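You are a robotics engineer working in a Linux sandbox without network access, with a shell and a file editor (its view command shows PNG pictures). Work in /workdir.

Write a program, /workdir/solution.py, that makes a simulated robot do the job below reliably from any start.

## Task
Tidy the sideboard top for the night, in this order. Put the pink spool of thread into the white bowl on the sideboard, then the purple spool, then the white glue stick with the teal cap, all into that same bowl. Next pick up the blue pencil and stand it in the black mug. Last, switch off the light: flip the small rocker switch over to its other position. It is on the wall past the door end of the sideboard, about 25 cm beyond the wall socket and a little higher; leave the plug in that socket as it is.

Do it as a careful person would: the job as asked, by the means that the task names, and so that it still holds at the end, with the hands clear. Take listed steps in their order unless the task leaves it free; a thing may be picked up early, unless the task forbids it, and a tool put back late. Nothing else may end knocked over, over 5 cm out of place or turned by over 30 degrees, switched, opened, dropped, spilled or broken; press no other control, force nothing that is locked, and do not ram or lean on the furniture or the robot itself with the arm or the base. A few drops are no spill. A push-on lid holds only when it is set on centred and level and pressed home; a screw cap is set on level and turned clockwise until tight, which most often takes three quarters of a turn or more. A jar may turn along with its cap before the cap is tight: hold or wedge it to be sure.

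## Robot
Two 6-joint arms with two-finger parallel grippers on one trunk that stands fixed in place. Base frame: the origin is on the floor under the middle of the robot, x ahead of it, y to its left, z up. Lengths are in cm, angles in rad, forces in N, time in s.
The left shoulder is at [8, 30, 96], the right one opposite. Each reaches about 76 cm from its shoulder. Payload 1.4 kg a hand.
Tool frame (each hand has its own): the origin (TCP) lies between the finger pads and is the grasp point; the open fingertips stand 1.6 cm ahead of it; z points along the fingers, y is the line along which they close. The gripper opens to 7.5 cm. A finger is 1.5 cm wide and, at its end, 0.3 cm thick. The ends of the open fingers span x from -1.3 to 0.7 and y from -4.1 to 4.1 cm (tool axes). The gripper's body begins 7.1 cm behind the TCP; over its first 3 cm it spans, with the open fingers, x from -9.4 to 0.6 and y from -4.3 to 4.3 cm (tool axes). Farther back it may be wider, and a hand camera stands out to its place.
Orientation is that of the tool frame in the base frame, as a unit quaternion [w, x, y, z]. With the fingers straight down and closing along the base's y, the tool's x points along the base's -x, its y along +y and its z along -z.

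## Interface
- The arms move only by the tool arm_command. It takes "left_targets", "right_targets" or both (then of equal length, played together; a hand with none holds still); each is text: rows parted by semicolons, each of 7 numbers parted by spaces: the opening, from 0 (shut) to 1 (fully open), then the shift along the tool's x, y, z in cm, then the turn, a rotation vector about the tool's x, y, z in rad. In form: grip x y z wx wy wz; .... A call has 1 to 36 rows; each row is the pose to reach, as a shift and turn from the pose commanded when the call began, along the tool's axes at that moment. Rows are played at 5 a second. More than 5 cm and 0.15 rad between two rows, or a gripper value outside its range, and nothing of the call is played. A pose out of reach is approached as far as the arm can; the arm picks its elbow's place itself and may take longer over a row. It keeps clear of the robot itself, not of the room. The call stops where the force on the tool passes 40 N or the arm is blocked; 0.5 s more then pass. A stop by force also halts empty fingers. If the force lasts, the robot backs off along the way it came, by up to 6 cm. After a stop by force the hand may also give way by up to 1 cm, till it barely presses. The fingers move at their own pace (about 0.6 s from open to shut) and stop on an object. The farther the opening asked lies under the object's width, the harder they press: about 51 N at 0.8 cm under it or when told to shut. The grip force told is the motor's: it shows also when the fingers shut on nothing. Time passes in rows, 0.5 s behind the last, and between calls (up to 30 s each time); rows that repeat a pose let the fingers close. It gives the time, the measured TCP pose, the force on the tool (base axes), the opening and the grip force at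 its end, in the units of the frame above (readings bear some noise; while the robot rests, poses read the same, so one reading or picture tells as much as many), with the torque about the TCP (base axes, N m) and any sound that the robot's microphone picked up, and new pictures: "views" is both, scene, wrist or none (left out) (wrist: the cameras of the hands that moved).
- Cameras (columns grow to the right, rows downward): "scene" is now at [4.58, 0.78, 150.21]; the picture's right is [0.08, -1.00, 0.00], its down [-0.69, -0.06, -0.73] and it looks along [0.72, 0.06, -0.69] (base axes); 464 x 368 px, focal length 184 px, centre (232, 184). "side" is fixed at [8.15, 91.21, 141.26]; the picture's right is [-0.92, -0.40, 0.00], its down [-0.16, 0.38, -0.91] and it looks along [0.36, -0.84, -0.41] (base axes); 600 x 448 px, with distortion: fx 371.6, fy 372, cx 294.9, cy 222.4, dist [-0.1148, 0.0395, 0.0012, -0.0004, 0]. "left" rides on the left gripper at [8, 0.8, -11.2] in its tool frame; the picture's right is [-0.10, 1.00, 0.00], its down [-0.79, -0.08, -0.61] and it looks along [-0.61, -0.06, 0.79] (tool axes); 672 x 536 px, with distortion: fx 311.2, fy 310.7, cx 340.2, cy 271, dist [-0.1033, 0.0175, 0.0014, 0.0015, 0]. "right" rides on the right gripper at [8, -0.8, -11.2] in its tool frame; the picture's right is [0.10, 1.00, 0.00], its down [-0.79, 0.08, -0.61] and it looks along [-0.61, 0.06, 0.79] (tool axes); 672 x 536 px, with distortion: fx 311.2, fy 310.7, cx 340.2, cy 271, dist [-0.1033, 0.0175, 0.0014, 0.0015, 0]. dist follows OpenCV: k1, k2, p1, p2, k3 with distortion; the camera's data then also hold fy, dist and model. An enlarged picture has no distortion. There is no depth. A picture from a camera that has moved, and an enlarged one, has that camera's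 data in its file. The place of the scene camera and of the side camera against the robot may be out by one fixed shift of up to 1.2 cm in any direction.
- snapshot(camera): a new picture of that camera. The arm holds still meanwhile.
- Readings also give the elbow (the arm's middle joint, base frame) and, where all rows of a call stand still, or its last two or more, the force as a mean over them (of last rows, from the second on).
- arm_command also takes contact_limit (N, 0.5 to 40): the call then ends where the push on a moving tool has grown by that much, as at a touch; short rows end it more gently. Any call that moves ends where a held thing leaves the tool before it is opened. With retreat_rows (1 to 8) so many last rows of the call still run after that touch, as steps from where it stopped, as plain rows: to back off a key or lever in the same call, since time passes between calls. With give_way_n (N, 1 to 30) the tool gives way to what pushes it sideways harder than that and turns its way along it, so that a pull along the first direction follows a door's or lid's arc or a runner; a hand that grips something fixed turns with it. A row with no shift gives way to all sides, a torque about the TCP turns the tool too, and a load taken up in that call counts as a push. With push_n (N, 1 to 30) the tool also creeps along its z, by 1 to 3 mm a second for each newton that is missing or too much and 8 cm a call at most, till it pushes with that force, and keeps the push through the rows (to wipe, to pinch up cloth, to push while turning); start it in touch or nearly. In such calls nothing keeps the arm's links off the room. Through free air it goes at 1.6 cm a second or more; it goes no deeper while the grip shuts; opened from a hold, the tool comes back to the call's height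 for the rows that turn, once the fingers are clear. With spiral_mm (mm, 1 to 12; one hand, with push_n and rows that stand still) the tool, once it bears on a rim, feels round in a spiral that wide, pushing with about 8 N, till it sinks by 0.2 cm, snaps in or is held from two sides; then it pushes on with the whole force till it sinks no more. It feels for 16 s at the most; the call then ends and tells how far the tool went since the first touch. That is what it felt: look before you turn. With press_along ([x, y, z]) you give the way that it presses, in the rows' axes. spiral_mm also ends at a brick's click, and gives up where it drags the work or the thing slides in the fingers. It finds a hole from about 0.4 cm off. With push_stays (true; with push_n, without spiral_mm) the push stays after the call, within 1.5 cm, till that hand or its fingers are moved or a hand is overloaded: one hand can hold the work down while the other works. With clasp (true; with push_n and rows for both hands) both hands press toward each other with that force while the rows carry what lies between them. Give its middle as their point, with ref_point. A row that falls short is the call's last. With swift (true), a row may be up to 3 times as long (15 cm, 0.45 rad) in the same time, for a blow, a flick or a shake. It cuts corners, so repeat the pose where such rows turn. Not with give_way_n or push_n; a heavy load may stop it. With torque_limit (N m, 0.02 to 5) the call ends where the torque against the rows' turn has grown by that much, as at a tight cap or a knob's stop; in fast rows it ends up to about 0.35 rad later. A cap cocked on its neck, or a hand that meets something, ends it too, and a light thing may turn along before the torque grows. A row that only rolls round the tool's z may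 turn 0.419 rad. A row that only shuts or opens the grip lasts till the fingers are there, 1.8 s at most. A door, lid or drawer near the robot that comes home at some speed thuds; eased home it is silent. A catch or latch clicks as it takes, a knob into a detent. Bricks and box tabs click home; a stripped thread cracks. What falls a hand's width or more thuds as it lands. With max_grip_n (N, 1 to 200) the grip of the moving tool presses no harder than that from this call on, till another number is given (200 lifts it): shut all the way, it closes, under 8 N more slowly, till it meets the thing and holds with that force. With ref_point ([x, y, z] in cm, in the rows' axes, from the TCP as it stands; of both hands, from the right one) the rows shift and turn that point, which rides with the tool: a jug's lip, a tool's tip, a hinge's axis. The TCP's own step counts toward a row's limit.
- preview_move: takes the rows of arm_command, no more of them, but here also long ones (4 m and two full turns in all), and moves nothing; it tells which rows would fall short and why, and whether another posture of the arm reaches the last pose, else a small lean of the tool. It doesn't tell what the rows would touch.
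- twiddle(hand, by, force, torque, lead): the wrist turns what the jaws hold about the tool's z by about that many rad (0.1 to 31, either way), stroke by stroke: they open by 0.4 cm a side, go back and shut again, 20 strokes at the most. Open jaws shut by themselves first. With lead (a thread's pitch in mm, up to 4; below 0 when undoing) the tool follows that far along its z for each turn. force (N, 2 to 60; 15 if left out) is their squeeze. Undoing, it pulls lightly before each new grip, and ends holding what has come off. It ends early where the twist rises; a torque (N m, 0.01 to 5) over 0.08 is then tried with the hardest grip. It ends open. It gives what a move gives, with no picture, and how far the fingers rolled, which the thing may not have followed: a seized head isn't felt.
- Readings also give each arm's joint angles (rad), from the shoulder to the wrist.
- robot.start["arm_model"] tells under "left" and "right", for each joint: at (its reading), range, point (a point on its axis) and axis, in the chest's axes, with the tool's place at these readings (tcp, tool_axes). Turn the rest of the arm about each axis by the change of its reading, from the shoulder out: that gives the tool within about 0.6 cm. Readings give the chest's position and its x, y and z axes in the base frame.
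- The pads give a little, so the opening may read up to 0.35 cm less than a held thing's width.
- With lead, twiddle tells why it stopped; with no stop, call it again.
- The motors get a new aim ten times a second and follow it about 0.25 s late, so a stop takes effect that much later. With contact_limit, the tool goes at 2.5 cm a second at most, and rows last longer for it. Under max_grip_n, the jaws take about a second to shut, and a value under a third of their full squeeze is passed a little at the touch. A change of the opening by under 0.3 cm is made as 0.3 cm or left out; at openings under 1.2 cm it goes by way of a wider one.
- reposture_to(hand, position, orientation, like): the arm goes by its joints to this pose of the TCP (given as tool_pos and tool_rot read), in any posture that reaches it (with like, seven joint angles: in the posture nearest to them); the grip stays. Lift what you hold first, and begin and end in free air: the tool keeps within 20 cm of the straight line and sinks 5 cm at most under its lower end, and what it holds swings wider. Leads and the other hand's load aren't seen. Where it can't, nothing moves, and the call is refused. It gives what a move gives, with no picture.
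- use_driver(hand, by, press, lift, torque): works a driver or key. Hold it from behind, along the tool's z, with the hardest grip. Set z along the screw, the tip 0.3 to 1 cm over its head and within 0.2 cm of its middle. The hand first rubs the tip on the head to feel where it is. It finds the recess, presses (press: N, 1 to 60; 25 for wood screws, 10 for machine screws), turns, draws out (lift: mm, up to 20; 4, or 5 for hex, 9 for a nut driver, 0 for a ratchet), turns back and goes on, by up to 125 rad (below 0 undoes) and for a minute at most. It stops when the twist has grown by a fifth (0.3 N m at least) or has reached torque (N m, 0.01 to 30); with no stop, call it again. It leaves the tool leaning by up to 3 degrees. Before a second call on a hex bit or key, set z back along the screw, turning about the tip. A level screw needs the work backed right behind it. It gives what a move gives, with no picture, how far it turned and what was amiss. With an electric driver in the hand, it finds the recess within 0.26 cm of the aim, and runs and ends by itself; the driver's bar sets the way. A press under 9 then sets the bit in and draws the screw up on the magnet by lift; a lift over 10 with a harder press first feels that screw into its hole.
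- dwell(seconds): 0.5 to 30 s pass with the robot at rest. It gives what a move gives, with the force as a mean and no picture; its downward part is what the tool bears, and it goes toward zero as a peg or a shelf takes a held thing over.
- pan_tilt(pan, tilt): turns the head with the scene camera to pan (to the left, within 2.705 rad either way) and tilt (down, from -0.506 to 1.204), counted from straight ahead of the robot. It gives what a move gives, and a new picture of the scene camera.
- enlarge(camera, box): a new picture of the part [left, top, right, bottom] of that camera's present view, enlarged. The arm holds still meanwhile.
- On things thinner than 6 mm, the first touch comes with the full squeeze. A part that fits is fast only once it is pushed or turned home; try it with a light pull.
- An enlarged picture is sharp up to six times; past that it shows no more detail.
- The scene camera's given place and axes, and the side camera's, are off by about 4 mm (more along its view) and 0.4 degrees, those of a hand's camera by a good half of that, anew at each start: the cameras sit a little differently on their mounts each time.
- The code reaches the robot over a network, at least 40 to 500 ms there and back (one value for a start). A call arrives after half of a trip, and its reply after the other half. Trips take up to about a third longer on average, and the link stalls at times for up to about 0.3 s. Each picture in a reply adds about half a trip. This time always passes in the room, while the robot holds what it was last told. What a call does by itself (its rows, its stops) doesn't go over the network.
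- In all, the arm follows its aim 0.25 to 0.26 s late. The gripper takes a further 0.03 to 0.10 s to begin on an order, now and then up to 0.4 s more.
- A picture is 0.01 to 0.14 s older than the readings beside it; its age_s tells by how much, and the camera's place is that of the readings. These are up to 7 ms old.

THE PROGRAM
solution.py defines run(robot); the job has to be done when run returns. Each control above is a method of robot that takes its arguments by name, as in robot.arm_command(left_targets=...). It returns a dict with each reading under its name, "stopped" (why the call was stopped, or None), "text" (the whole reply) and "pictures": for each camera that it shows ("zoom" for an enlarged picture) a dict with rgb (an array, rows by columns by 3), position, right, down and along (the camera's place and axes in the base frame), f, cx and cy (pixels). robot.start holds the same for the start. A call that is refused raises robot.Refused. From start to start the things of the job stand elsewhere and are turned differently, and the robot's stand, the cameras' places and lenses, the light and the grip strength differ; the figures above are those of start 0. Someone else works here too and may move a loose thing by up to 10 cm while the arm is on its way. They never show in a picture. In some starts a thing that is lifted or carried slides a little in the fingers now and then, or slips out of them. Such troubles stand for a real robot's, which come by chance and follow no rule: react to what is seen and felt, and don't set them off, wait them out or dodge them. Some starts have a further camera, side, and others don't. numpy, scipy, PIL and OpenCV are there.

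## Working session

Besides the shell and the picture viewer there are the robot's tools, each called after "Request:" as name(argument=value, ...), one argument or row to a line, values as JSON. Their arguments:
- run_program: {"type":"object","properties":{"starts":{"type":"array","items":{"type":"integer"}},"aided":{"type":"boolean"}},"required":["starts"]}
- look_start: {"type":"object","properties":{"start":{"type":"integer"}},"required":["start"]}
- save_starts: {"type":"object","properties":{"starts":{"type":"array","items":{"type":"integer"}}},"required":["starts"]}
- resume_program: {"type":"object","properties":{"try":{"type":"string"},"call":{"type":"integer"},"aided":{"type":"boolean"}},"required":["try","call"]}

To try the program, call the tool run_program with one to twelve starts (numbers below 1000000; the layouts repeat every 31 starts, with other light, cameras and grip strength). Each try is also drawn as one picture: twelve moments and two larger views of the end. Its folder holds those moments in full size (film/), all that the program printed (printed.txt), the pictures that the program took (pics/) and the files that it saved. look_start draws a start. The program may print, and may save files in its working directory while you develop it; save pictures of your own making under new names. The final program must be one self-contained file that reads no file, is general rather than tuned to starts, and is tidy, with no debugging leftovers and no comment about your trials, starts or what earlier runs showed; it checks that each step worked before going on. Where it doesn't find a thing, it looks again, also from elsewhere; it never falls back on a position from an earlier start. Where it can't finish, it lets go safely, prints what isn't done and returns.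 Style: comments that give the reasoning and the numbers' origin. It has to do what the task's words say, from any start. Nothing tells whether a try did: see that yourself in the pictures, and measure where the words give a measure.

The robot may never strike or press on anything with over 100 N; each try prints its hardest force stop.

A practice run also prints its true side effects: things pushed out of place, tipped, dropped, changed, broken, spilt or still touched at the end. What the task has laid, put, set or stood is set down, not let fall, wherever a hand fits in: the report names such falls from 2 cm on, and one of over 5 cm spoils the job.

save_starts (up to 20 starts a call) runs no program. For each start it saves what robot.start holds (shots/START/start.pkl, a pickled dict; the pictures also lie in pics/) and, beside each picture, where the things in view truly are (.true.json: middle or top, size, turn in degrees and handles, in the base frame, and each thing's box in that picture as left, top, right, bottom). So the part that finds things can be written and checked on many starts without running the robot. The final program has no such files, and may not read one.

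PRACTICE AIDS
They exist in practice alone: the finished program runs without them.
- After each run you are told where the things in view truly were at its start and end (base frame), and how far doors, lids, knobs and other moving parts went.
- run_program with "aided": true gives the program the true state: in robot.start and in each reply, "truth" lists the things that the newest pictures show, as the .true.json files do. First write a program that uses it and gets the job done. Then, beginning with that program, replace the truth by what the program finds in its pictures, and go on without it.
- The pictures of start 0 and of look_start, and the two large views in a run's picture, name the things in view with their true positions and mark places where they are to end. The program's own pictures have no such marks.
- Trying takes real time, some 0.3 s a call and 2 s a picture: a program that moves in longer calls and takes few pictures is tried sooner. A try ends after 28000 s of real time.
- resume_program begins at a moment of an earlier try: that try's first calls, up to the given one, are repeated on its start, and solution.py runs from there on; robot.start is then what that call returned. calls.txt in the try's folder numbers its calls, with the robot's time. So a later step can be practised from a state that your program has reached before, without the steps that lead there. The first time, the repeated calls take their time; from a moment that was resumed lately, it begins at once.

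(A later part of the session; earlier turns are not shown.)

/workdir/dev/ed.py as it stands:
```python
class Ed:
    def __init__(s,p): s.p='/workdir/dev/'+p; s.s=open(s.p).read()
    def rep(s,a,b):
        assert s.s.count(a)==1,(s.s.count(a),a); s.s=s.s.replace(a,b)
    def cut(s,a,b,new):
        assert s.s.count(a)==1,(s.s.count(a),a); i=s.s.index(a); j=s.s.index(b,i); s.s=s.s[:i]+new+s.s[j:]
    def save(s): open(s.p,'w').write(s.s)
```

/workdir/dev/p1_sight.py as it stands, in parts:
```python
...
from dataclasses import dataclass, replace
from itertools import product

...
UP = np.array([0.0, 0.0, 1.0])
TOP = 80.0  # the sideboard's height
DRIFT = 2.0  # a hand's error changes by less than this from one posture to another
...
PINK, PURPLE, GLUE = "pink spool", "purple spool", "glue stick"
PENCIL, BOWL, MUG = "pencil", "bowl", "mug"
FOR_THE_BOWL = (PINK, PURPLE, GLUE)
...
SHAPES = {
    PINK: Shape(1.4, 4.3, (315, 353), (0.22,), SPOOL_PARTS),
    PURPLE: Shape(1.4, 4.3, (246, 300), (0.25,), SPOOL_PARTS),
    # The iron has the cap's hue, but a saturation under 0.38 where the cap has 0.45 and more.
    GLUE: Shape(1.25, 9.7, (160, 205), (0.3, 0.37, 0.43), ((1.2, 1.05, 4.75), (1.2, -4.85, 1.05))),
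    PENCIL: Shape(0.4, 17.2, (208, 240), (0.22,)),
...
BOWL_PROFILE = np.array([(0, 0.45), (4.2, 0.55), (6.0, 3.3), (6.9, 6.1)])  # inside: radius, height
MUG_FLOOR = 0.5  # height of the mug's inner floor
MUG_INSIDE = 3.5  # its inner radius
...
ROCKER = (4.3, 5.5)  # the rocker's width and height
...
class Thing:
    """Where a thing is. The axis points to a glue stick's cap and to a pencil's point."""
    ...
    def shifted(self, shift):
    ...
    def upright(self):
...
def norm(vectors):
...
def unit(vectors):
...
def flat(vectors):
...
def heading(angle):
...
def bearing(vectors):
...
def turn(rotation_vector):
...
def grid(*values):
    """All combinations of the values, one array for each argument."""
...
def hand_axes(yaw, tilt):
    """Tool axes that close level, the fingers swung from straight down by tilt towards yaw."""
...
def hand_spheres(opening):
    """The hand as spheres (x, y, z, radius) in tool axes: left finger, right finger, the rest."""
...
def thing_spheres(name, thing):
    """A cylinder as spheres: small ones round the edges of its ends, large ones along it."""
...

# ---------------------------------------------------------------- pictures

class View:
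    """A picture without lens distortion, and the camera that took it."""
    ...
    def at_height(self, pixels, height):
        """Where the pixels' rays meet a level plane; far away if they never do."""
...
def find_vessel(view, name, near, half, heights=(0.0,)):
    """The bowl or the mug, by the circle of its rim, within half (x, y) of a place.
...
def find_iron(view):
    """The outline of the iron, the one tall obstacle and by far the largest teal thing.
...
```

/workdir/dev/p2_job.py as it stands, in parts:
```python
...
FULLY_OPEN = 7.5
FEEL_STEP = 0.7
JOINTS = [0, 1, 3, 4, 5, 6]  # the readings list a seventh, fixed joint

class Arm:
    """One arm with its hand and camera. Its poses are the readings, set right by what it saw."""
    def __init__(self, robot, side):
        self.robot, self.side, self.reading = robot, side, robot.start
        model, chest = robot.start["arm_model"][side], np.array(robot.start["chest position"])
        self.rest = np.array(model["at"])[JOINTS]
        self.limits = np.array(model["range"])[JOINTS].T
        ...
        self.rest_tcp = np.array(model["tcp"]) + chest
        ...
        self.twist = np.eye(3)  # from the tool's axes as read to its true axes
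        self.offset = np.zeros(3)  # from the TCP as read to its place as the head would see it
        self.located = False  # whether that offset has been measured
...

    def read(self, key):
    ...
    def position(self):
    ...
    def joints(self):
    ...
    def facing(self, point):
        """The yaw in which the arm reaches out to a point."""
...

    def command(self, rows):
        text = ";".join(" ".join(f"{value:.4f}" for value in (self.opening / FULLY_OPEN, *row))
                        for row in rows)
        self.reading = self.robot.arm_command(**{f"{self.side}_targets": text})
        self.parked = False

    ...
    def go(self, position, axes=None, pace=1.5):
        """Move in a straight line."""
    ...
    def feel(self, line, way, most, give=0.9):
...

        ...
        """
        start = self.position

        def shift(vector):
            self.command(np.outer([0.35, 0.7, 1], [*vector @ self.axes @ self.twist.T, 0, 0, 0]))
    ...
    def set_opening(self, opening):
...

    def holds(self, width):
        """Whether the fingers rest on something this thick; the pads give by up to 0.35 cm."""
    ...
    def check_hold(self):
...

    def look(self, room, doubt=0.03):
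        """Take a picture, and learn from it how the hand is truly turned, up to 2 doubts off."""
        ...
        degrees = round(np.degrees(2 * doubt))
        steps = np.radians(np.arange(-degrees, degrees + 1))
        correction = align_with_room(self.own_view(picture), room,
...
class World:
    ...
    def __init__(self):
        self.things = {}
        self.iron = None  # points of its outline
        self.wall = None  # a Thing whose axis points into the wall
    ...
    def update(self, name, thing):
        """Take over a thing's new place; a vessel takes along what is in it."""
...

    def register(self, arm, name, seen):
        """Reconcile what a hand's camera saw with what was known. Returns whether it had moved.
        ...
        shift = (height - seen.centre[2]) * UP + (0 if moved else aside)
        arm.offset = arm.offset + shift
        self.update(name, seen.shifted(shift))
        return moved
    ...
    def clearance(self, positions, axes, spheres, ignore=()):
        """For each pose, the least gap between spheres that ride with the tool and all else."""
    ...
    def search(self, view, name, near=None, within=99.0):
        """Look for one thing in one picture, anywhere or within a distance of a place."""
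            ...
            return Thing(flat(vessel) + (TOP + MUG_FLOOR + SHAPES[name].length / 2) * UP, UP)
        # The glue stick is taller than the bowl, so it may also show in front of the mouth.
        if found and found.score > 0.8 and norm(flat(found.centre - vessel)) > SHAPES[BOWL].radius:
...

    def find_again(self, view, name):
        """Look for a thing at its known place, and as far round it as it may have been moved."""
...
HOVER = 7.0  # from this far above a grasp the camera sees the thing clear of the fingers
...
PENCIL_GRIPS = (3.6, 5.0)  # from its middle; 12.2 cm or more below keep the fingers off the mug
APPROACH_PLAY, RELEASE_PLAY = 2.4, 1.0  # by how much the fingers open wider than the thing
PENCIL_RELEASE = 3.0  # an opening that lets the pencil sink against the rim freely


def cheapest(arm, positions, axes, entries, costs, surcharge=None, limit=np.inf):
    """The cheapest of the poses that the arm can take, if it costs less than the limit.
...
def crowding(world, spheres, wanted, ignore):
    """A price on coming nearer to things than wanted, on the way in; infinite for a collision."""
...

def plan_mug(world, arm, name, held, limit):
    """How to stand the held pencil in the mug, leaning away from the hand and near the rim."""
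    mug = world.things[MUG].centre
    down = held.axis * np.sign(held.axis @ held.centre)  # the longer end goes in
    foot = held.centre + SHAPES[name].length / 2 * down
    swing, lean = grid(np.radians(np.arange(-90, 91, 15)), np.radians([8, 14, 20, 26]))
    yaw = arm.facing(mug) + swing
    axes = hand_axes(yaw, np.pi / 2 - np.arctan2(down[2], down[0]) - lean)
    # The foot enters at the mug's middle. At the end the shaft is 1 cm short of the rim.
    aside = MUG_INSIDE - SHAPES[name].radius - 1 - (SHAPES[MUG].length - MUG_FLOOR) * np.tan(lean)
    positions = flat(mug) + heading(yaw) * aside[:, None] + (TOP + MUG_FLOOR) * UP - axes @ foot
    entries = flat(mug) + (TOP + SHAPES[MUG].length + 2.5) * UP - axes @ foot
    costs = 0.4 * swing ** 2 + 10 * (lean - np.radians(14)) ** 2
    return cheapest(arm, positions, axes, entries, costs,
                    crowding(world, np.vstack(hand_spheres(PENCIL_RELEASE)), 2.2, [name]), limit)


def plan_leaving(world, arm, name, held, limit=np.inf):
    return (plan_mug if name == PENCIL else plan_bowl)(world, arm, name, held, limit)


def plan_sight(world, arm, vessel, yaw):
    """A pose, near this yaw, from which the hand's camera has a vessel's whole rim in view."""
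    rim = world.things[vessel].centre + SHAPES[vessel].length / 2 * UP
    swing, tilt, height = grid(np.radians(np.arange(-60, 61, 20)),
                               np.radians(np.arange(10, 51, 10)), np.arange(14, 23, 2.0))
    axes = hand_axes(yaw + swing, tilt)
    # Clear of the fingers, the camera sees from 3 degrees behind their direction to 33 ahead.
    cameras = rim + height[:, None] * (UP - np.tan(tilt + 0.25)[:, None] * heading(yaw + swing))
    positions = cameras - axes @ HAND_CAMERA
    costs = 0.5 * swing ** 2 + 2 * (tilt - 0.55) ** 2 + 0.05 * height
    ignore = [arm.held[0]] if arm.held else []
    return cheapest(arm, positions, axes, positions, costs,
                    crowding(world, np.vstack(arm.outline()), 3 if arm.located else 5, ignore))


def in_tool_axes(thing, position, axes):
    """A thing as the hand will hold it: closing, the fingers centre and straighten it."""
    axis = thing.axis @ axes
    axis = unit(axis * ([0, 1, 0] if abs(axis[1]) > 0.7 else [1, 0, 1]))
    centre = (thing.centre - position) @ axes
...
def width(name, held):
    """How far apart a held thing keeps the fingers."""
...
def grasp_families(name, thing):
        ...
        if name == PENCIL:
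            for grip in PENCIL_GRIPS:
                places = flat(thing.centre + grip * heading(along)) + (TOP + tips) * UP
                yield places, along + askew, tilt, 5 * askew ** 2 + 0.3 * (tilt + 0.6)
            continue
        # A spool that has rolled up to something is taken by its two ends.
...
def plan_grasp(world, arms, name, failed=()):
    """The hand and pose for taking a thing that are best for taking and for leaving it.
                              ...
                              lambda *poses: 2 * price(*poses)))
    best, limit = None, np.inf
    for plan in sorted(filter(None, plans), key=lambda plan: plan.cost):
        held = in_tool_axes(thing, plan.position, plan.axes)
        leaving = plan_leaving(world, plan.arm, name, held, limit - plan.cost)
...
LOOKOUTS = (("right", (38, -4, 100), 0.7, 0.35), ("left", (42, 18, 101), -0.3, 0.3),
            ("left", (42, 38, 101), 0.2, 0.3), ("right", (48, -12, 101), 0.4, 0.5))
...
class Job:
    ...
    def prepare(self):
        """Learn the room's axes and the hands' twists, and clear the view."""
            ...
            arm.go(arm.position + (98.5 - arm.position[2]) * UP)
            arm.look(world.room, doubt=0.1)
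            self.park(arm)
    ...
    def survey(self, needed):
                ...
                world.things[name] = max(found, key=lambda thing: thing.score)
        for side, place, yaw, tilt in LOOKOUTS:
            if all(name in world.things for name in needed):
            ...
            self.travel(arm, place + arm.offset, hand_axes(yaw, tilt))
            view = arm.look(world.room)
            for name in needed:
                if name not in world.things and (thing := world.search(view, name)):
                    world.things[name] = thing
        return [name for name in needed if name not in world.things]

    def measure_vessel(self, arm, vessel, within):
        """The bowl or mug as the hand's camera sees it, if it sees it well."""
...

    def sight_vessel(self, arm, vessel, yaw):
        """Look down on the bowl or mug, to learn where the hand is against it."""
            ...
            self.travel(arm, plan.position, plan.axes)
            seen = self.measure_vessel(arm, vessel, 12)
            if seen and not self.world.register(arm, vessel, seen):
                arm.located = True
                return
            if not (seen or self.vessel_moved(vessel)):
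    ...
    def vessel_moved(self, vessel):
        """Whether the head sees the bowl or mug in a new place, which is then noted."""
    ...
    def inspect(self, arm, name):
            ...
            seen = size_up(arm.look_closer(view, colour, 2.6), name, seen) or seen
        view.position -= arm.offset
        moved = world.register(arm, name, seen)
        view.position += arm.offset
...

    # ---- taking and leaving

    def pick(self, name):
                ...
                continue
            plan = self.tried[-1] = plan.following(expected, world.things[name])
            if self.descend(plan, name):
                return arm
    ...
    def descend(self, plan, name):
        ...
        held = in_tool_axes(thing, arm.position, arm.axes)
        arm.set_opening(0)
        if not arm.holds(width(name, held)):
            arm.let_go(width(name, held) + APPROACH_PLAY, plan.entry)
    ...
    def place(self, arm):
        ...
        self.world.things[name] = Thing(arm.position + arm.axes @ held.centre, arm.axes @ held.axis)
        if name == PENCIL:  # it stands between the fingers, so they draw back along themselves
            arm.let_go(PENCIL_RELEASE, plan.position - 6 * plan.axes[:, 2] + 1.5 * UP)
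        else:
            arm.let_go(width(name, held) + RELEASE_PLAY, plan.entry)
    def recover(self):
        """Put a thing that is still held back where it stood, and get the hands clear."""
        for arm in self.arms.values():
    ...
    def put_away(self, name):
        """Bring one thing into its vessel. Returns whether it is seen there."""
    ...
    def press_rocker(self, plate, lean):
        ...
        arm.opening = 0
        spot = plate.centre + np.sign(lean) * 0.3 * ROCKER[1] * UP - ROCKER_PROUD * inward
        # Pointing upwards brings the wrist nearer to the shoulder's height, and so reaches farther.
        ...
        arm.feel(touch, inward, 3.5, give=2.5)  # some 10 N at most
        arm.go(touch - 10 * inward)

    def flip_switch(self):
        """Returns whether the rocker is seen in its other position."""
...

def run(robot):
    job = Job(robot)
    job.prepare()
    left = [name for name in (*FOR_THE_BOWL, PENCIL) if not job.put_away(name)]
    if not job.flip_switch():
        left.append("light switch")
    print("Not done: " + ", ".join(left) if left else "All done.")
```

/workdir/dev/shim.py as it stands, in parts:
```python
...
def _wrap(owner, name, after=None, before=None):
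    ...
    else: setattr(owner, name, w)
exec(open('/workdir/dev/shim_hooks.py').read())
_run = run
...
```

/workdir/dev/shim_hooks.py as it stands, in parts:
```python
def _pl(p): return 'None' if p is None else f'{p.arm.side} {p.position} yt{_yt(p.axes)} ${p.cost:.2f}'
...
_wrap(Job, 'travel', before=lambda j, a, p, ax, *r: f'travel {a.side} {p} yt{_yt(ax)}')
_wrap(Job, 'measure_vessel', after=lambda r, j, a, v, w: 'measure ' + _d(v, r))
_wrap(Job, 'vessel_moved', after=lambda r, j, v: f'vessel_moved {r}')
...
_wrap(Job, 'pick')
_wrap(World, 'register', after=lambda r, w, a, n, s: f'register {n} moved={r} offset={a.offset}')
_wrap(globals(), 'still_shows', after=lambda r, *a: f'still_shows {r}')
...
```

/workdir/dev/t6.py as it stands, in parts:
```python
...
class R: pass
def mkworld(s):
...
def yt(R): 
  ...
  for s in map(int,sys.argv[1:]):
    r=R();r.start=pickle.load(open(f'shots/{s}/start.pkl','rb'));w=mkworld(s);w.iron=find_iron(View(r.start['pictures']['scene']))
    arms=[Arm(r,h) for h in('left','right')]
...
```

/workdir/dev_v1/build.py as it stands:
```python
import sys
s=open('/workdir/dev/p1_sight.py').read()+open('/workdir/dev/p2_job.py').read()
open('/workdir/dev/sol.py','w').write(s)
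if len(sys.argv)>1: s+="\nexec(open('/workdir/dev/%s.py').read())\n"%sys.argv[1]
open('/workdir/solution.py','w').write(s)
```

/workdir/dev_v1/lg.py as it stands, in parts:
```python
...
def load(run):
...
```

```bash
cd /workdir/dev; python3 - <<'EOF'
from ed import Ed
e=Ed('p2_job.py')
# --- arm
e.rep('''        self.offset = np.zeros(3)  # from''','''        self.twist_joints = None  # the posture in which that was measured
        self.offset = np.zeros(3)  # from''')
e.cut('''    def command(self, rows):''','''        self.reading = self.robot.arm''','''    def command(self, rows, openings=None):
        openings = np.full(len(rows), self.opening) if openings is None else openings
        text = ";".join(" ".join(f"{value:.4f}" for value in (opening / FULLY_OPEN, *row))
                        for opening, row in zip(openings, rows))
''')
e.cut('''        start = self.position

        def shift''','''    def holds(''','''        start, asked, lag = self.position, 0.0, 0.0

        def shift(vector):
            self.command(np.outer([0.3, 0.6, 0.85, 1], [*vector @ self.axes @ self.twist.T, 0, 0, 0]))

        while asked < most + give and lag < give:
            # Near the stretch a short step asks much of the joints, and a long one would swerve.
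            step = np.clip(1.2 * (self.joints[2] - 0.35), 0.2, 0.7)
            shift(step * way + 0.5 * np.cross(way, np.cross(line - self.position, way)))
            asked += step
            lag = asked - (self.position - start) @ way
            if self.reading["stopped"] or "click" in str(self.reading.get("heard")):
                return
        shift(-lag * way)
        self.check_hold()

    def shut(self):
        self.opening = 0
        self.command(np.zeros((4, 6)))

    def let_go(self, opening, way_out):
        """Open slowly, so that a thing that leans on a finger is let down by it, and leave."""
        self.held, self.opening = None, opening
        openings = np.minimum(np.arange(self.read("opening") + 0.35, opening + 1, 0.35), opening)
        self.command(np.zeros((len(openings), 6)), openings)
        self.go(way_out, pace=1.2)

''')
e.rep('FEEL_STEP = 0.7\n','')
e.cut('''    def look(self, room, doubt=0.03):''','''        steps = np.radians(np.arange(-degrees''','''    def look(self, room):
        """Take a picture, and learn from it how the hand is truly turned."""
        picture = self.robot.snapshot(camera=self.side)["pictures"][self.side]
        # The twist is some 6 degrees at most, and changes by about 1.5 for each rad of posture.
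        change = 9 if self.twist_joints is None else norm(self.joints - self.twist_joints)
        doubt, self.twist_joints = min(0.008 + 0.025 * change, 0.1), self.joints
        degrees = round(np.degrees(2 * doubt))
''')
e.rep("arm.look(world.room, doubt=0.1)","arm.look(world.room)")
e.rep("        arm.set_opening(0)\n","        arm.shut()\n")
# --- world
e.rep('''        self.iron = None  # points''','''        self.footing = []  # places at which things stood at first, and which are thus on the top
        self.iron = None  # points''')
e.cut('''        # The glue stick is taller than the bowl, so''','''    def find_again''','''        # A clear fit goes first: the tall glue stick may also show in front of the bowl's mouth.
        if found and found.score > 0.8:
            sight = view.position - found.centre
            inside = norm(flat(found.centre - vessel)) < SHAPES[BOWL].radius
            return found.shifted(inside * BOWL_FLOOR * sight / sight[2])
        # What shows of a thing in the bowl is its near side, at about the height of its colour.
        middle = TOP + BOWL_FLOOR + SHAPES[name].length / 2
        place = view.at_height(pixel, middle + np.mean(SHAPES[name].parts[0][1:]))
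        place = flat(place - vessel) + unit(flat(vessel - view.position))
        return Thing(flat(vessel) + place * min(1, 3.5 / norm(place)) + middle * UP, UP, 0.75)

    def notice(self, view, names):
        """Note which of these things a hand's camera clearly sees in a new place, if any."""
        moved = False
        for name in filter(self.things.get, names):
            known = self.things[name].centre
            found = self.search(view, name, known, 11)
            if (found and found.score > 0.8 and norm(found.centre - view.position) < 35
                    and norm(flat(found.centre - known)) > DRIFT):
                self.update(name, found)
                moved = True
        return moved

''')
# --- planners
e.rep('''PENCIL_RELEASE = 3.0  # an opening that lets the pencil sink against the rim freely
''','''PENCIL_RELEASE = 6.0  # an opening at which the lower finger has handed the pencil to the rim
''')
e.cut('''def plan_mug(''','''def plan_leaving''','''def plan_mug(world, arm, name, held, limit):
    """How to stand the held pencil in the mug.

    It leans sideways, onto one finger, which lets it down on the rim as the hand opens. Were it
    to tip over freely, its foot would skid across the mug and leave it far from upright.
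    """
    mug = world.things[MUG].centre
    down = held.axis * np.sign(held.axis[0])  # the end on the camera's side goes in
    foot = held.centre + SHAPES[name].length / 2 * down
    # Leaning it forward as well lifts the camera, which hangs under the hand, off the top.
    swing, forward, side = grid(np.radians(np.arange(-90, 91, 15)), np.radians([0, 7, 14, 21]),
                                np.radians([-14, 14]))
    yaw = arm.facing(mug) + swing
    axes = (turn(side[:, None] * heading(yaw))
            @ hand_axes(yaw, np.pi / 2 - np.arctan2(down[2], down[0]) - forward))
    # The foot enters at the mug's middle. At the end the shaft is 1.2 cm short of the rim.
    slope = flat(axes @ down) / (axes @ down)[:, 2:]
    aside = ((MUG_INSIDE - SHAPES[name].radius - 1.2) * unit(slope)
             - (SHAPES[MUG].length - MUG_FLOOR) * slope)
    positions = flat(mug) + aside + (TOP + MUG_FLOOR) * UP - axes @ foot
    entries = flat(mug) + (TOP + SHAPES[MUG].length + 2.5) * UP - axes @ foot
    return cheapest(arm, positions, axes, entries, 0.4 * swing ** 2 + 12 * forward ** 2,
                    crowding(world, np.vstack(hand_spheres(PENCIL_RELEASE)), 2.2, [name]), limit)


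def plan_top(world, grasp):
    """Where on the top to put down what was taken by this plan, with room to take it better."""
    arm, (name, held) = grasp.arm, grasp.arm.held
    # The top is convex, so all that lies between places where things have stood is on it.
    middle = np.mean(world.footing, 0)
    between = [(one + other) / 2 for one, other in combinations_with_replacement(world.footing, 2)]
    spot, share, swing = grid(range(len(between)), (0.5, 0.85), np.radians(np.arange(-90, 91, 30)))
    spot = middle + share[:, None] * (np.array(between)[spot] - middle)
    spin = arm.facing(spot) + swing - bearing(np.cross(grasp.axes[:, 1], UP))
    axes = turn(np.outer(spin, UP)) @ grasp.axes
    positions = flat(spot - axes @ held.centre) + grasp.position[2] * UP
    spheres = [*hand_spheres(width(name, held) + APPROACH_PLAY), thing_spheres(name, held)]
    if name == PENCIL:
        ahead = -held.axis * np.sign(held.axis[0])
        better = np.append(ahead * (held.centre @ ahead + PENCIL_GRIPS[0]), 0)
        spheres += [part + better for part in spheres[:3]]
    return cheapest(arm, positions, axes, positions + HOVER * UP, 0.1 * swing ** 2,
                    crowding(world, np.vstack(spheres), 2.5, [name])) or grasp


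''')
e.rep('''            for grip in PENCIL_GRIPS:
                places = flat(thing.centre + grip * heading(along)) + (TOP + tips) * UP
                yield places, along + askew, tilt, 5 * askew ** 2 + 0.3 * (tilt + 0.6)
''','''            # Grips nearer to the lower end only serve to fetch it out of a tight spot.
            for grip, extra in (*product(PENCIL_GRIPS, [0]), *product((0, -3, -5.5), [1.5])):
                places = flat(thing.centre + grip * heading(along)) + (TOP + tips) * UP
                yield places, along + askew, tilt, 5 * askew ** 2 + 0.3 * (tilt + 0.6) + extra
''')
e.rep('''    best, limit = None, np.inf
    for plan in sorted(filter(None, plans), key=lambda plan: plan.cost):
''','''    plans = sorted(filter(None, plans), key=lambda plan: plan.cost)
    if not plans:
        return None
    # Where no grasp suits the vessel, the safest one serves to put the thing in a better place.
    best, limit = plans[0], plans[0].cost + 5
    for plan in plans:
''')
# --- job
e.rep('''        for side, place, yaw, tilt in LOOKOUTS:''','''        world.footing = world.footing or [thing.centre for thing in world.things.values()]
        for side, place, yaw, tilt in LOOKOUTS:''')
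e.cut('''    def measure_vessel(self''','''    def sight_vessel''','''    def measure_vessel(self, view, vessel):
        """The bowl or mug as a hand's camera sees it, if it sees it well."""
        seen = find_vessel(view, vessel, self.world.things[vessel].centre, (12, 12),
                           np.arange(-2.75, 2.8, 0.25))
        return seen if seen and seen.score > 0.5 else None

''')
e.rep('''            seen = self.measure_vessel(arm, vessel, 12)
            if seen and not self.world.register(arm, vessel, seen):''','''            view = arm.look(self.world.room)
            seen = self.measure_vessel(view, vessel)
            if seen and not self.world.register(arm, view, vessel, seen):''')
e.rep('''            seen = self.measure_vessel(arm, vessel, 12)
            if not (world.register(arm, vessel, seen) if seen else self.vessel_moved(vessel)):
                return plan
''','''            view = arm.look(world.room)
            seen = self.measure_vessel(view, vessel)
            moved = world.register(arm, view, vessel, seen) if seen else self.vessel_moved(vessel)
            if not (moved or world.notice(view, (PINK, PURPLE))):
                return plan
''')
e.cut('''        view.position -= arm.offset
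''','''    # ---- taking and leaving''','''        moved = world.register(arm, view, name, seen)
        return world.notice(view, [other for other in SHAPES if other != name]) or moved

''')
e.rep("def register(self, arm, name, seen):","def register(self, arm, view, name, seen):")
e.rep("        arm.offset = arm.offset + shift\n","        arm.offset, view.position = arm.offset + shift, view.position + shift\n")
e.rep('''        if name == PENCIL:  # it stands between the fingers, so they draw back along themselves
            arm.let_go(PENCIL_RELEASE, plan.position - 6 * plan.axes[:, 2] + 1.5 * UP)
''','''        if name == PENCIL:  # it stands between the fingers, so they leave along their pads
            arm.let_go(PENCIL_RELEASE, plan.position + plan.axes @ [-3.5, 0, -3.5])
''')
e.rep('''"""Put a thing that is still held back where it stood, and get the hands clear."""''','''"""Put a thing that is still held down on the top, and get the hands clear."""''')
e.rep("                plan = self.tried[-1]\n","                plan = plan_top(self.world, self.tried[-1])\n")
e.rep('''        arm.go(touch - 10 * inward)
''','''        arm.go(arm.position - 2.5 * inward, pace=0.3)
        arm.go(touch - 10 * inward)
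''')
e.rep("np.sign(lean) * 0.3 * ROCKER[1]","np.sign(lean) * 0.28 * ROCKER[1]")
e.cut('''def run(robot):''','''    print("Not done: "''','''def run(robot):
    job = Job(robot)
    job.prepare()
    left = [name for name in (*FOR_THE_BOWL, PENCIL) if not job.put_away(name)]
    if not job.flip_switch():
        left.append("light switch")
''')
e.save()
e=Ed('p1_sight.py')
e.rep("from itertools import product","from itertools import combinations_with_replacement, product")
e.rep("MUG_FLOOR = 0.5  # height of the mug's inner floor","BOWL_FLOOR = MUG_FLOOR = 0.5  # height of their inner floors")
e.save()
e=Ed('shim_hooks.py')
e.rep("lambda r, j, a, v, w: 'measure '","lambda r, j, a, v: 'measure '")
e.rep("lambda r, w, a, n, s: f'register","lambda r, w, a, v, n, s: f'register")
e.s+='''_wrap(World, 'notice', after=lambda r, w, v, n: f'notice {r}')
_wrap(globals(), 'plan_top', after=lambda r, *a: 'plan_top ' + _pl(r))
'''
e.save()
EOF
cd ..; python3 dev/build.py shim
cat > dev/t11.py <<'EOF'
# random disturbances: how often is there no plan
from t6 import *
rng=np.random.default_rng(int(sys.argv[1]));ORDER=(*FOR_THE_BOWL,PENCIL)
def gap(w,n,t):
    if n in(BOWL,MUG):
        pts=t.centre+SHAPES[n].radius*heading(np.arange(24)*np.pi/12);sp=np.vstack([np.column_stack([flat(pts)+z*UP,0*pts[:,0]]) for z in(80.4,83,86)])
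    else: sp=thing_spheres(n,t)
    if n!=BOWL and (norm(flat(sp[:,:3]-w.things[BOWL].centre))-sp[:,3]).min()<7.05+.7: return -1
    sp[:,:3]-=t.centre+[0,0,0];return w.clearance(t.centre[None],np.eye(3)[None],sp,[n])[0]
for it in range(int(sys.argv[2])):
    s=rng.integers(31);r=R();r.start=pickle.load(open(f'shots/{s}/start.pkl','rb'));w=mkworld(s);w.iron=find_iron(View(r.start['pictures']['scene']))
    w.footing=[t.centre for t in w.things.values()]
    arms=[Arm(r,h) for h in('left','right')]
    for a in arms:a.parked=a.located=True
    m=(*ORDER,BOWL,MUG)[rng.integers(6)]
    while 1:
        t=w.things[m].shifted(rng.uniform(5,10)*heading(rng.uniform(0,6.28)));c=t.centre-w.wall.centre
        if c[0]>-42+SHAPES[m].radius*.7 and c[1]>24+SHAPES[m].radius*.7 and gap(w,m,t)>.7: break
    w.things[m]=t;o=f'{s:2d} {m[:6]:6s}';bad=False
    for n in ORDER:
      for again in (0,1):
        p=plan_grasp(w,arms,n)
        if p is None: o+=' | NONE';w.things.pop(n);bad=True;break
        h=in_tool_axes(w.things[n],p.position,p.axes);l=plan_leaving(w,p.arm,n,h);tag=''
        if l is None: p.arm.held=(n,h);l=plan_top(w,p);p.arm.held=None;tag='TOP';bad=True
        c1=w.clearance(p.position[None],p.axes[None],np.vstack(hand_spheres(2*SHAPES[n].radius+APPROACH_PLAY)),[n])[0]
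        c2=w.clearance(l.position[None],l.axes[None],np.vstack(hand_spheres(2*SHAPES[n].radius+1)),[n])[0]
        o+=(f' | {p.arm.side[0]} {yt(p.axes)} {c1:.1f}>{tag}{yt(l.axes)} {c2:.1f}').replace(', ',',');bad|=c1<1 or c2<.6
        w.things[n]=Thing(l.position+l.axes@h.centre,l.axes@h.axis)
        if not tag: break
    if bad: print(o)
EOF
(python3 dev/t11.py 1 70 > /tmp/a.txt &  python3 dev/t11.py 2 70 > /tmp/b.txt; wait); cat /tmp/a.txt /tmp/b.txt
```

```text
Still running in the background as job /tmp/bash_jobs.1000/c1da3ccacaf3 (pid 3352).
```

```bash
cd /workdir; ls; ls /tmp/bash_jobs.1000/c1da3ccacaf3; cat /tmp/bash_jobs.1000/c1da3ccacaf3/rc; ps aux | grep python | head; cat /tmp/a.txt /tmp/b.txt | tail -40; wc dev/p1_sight.py dev/p2_job.py
```

```text
dev
dev_v1
layouts.png
left.png
m.png
mont.py
pics
right.png
runs
shots
solution.py
start0
tab.py
tr.sh
pid
stderr
stdout
waiter
agent     3388  0.0  0.0   4320  2664 ?        S    10:04   0:00 grep python
  593  3922 30394 dev/p1_sight.py
  944  6039 48868 dev/p2_job.py
 1537  9961 79262 totalcat: /tmp/bash_jobs.1000/c1da3ccacaf3/rc: No such file or directory
```

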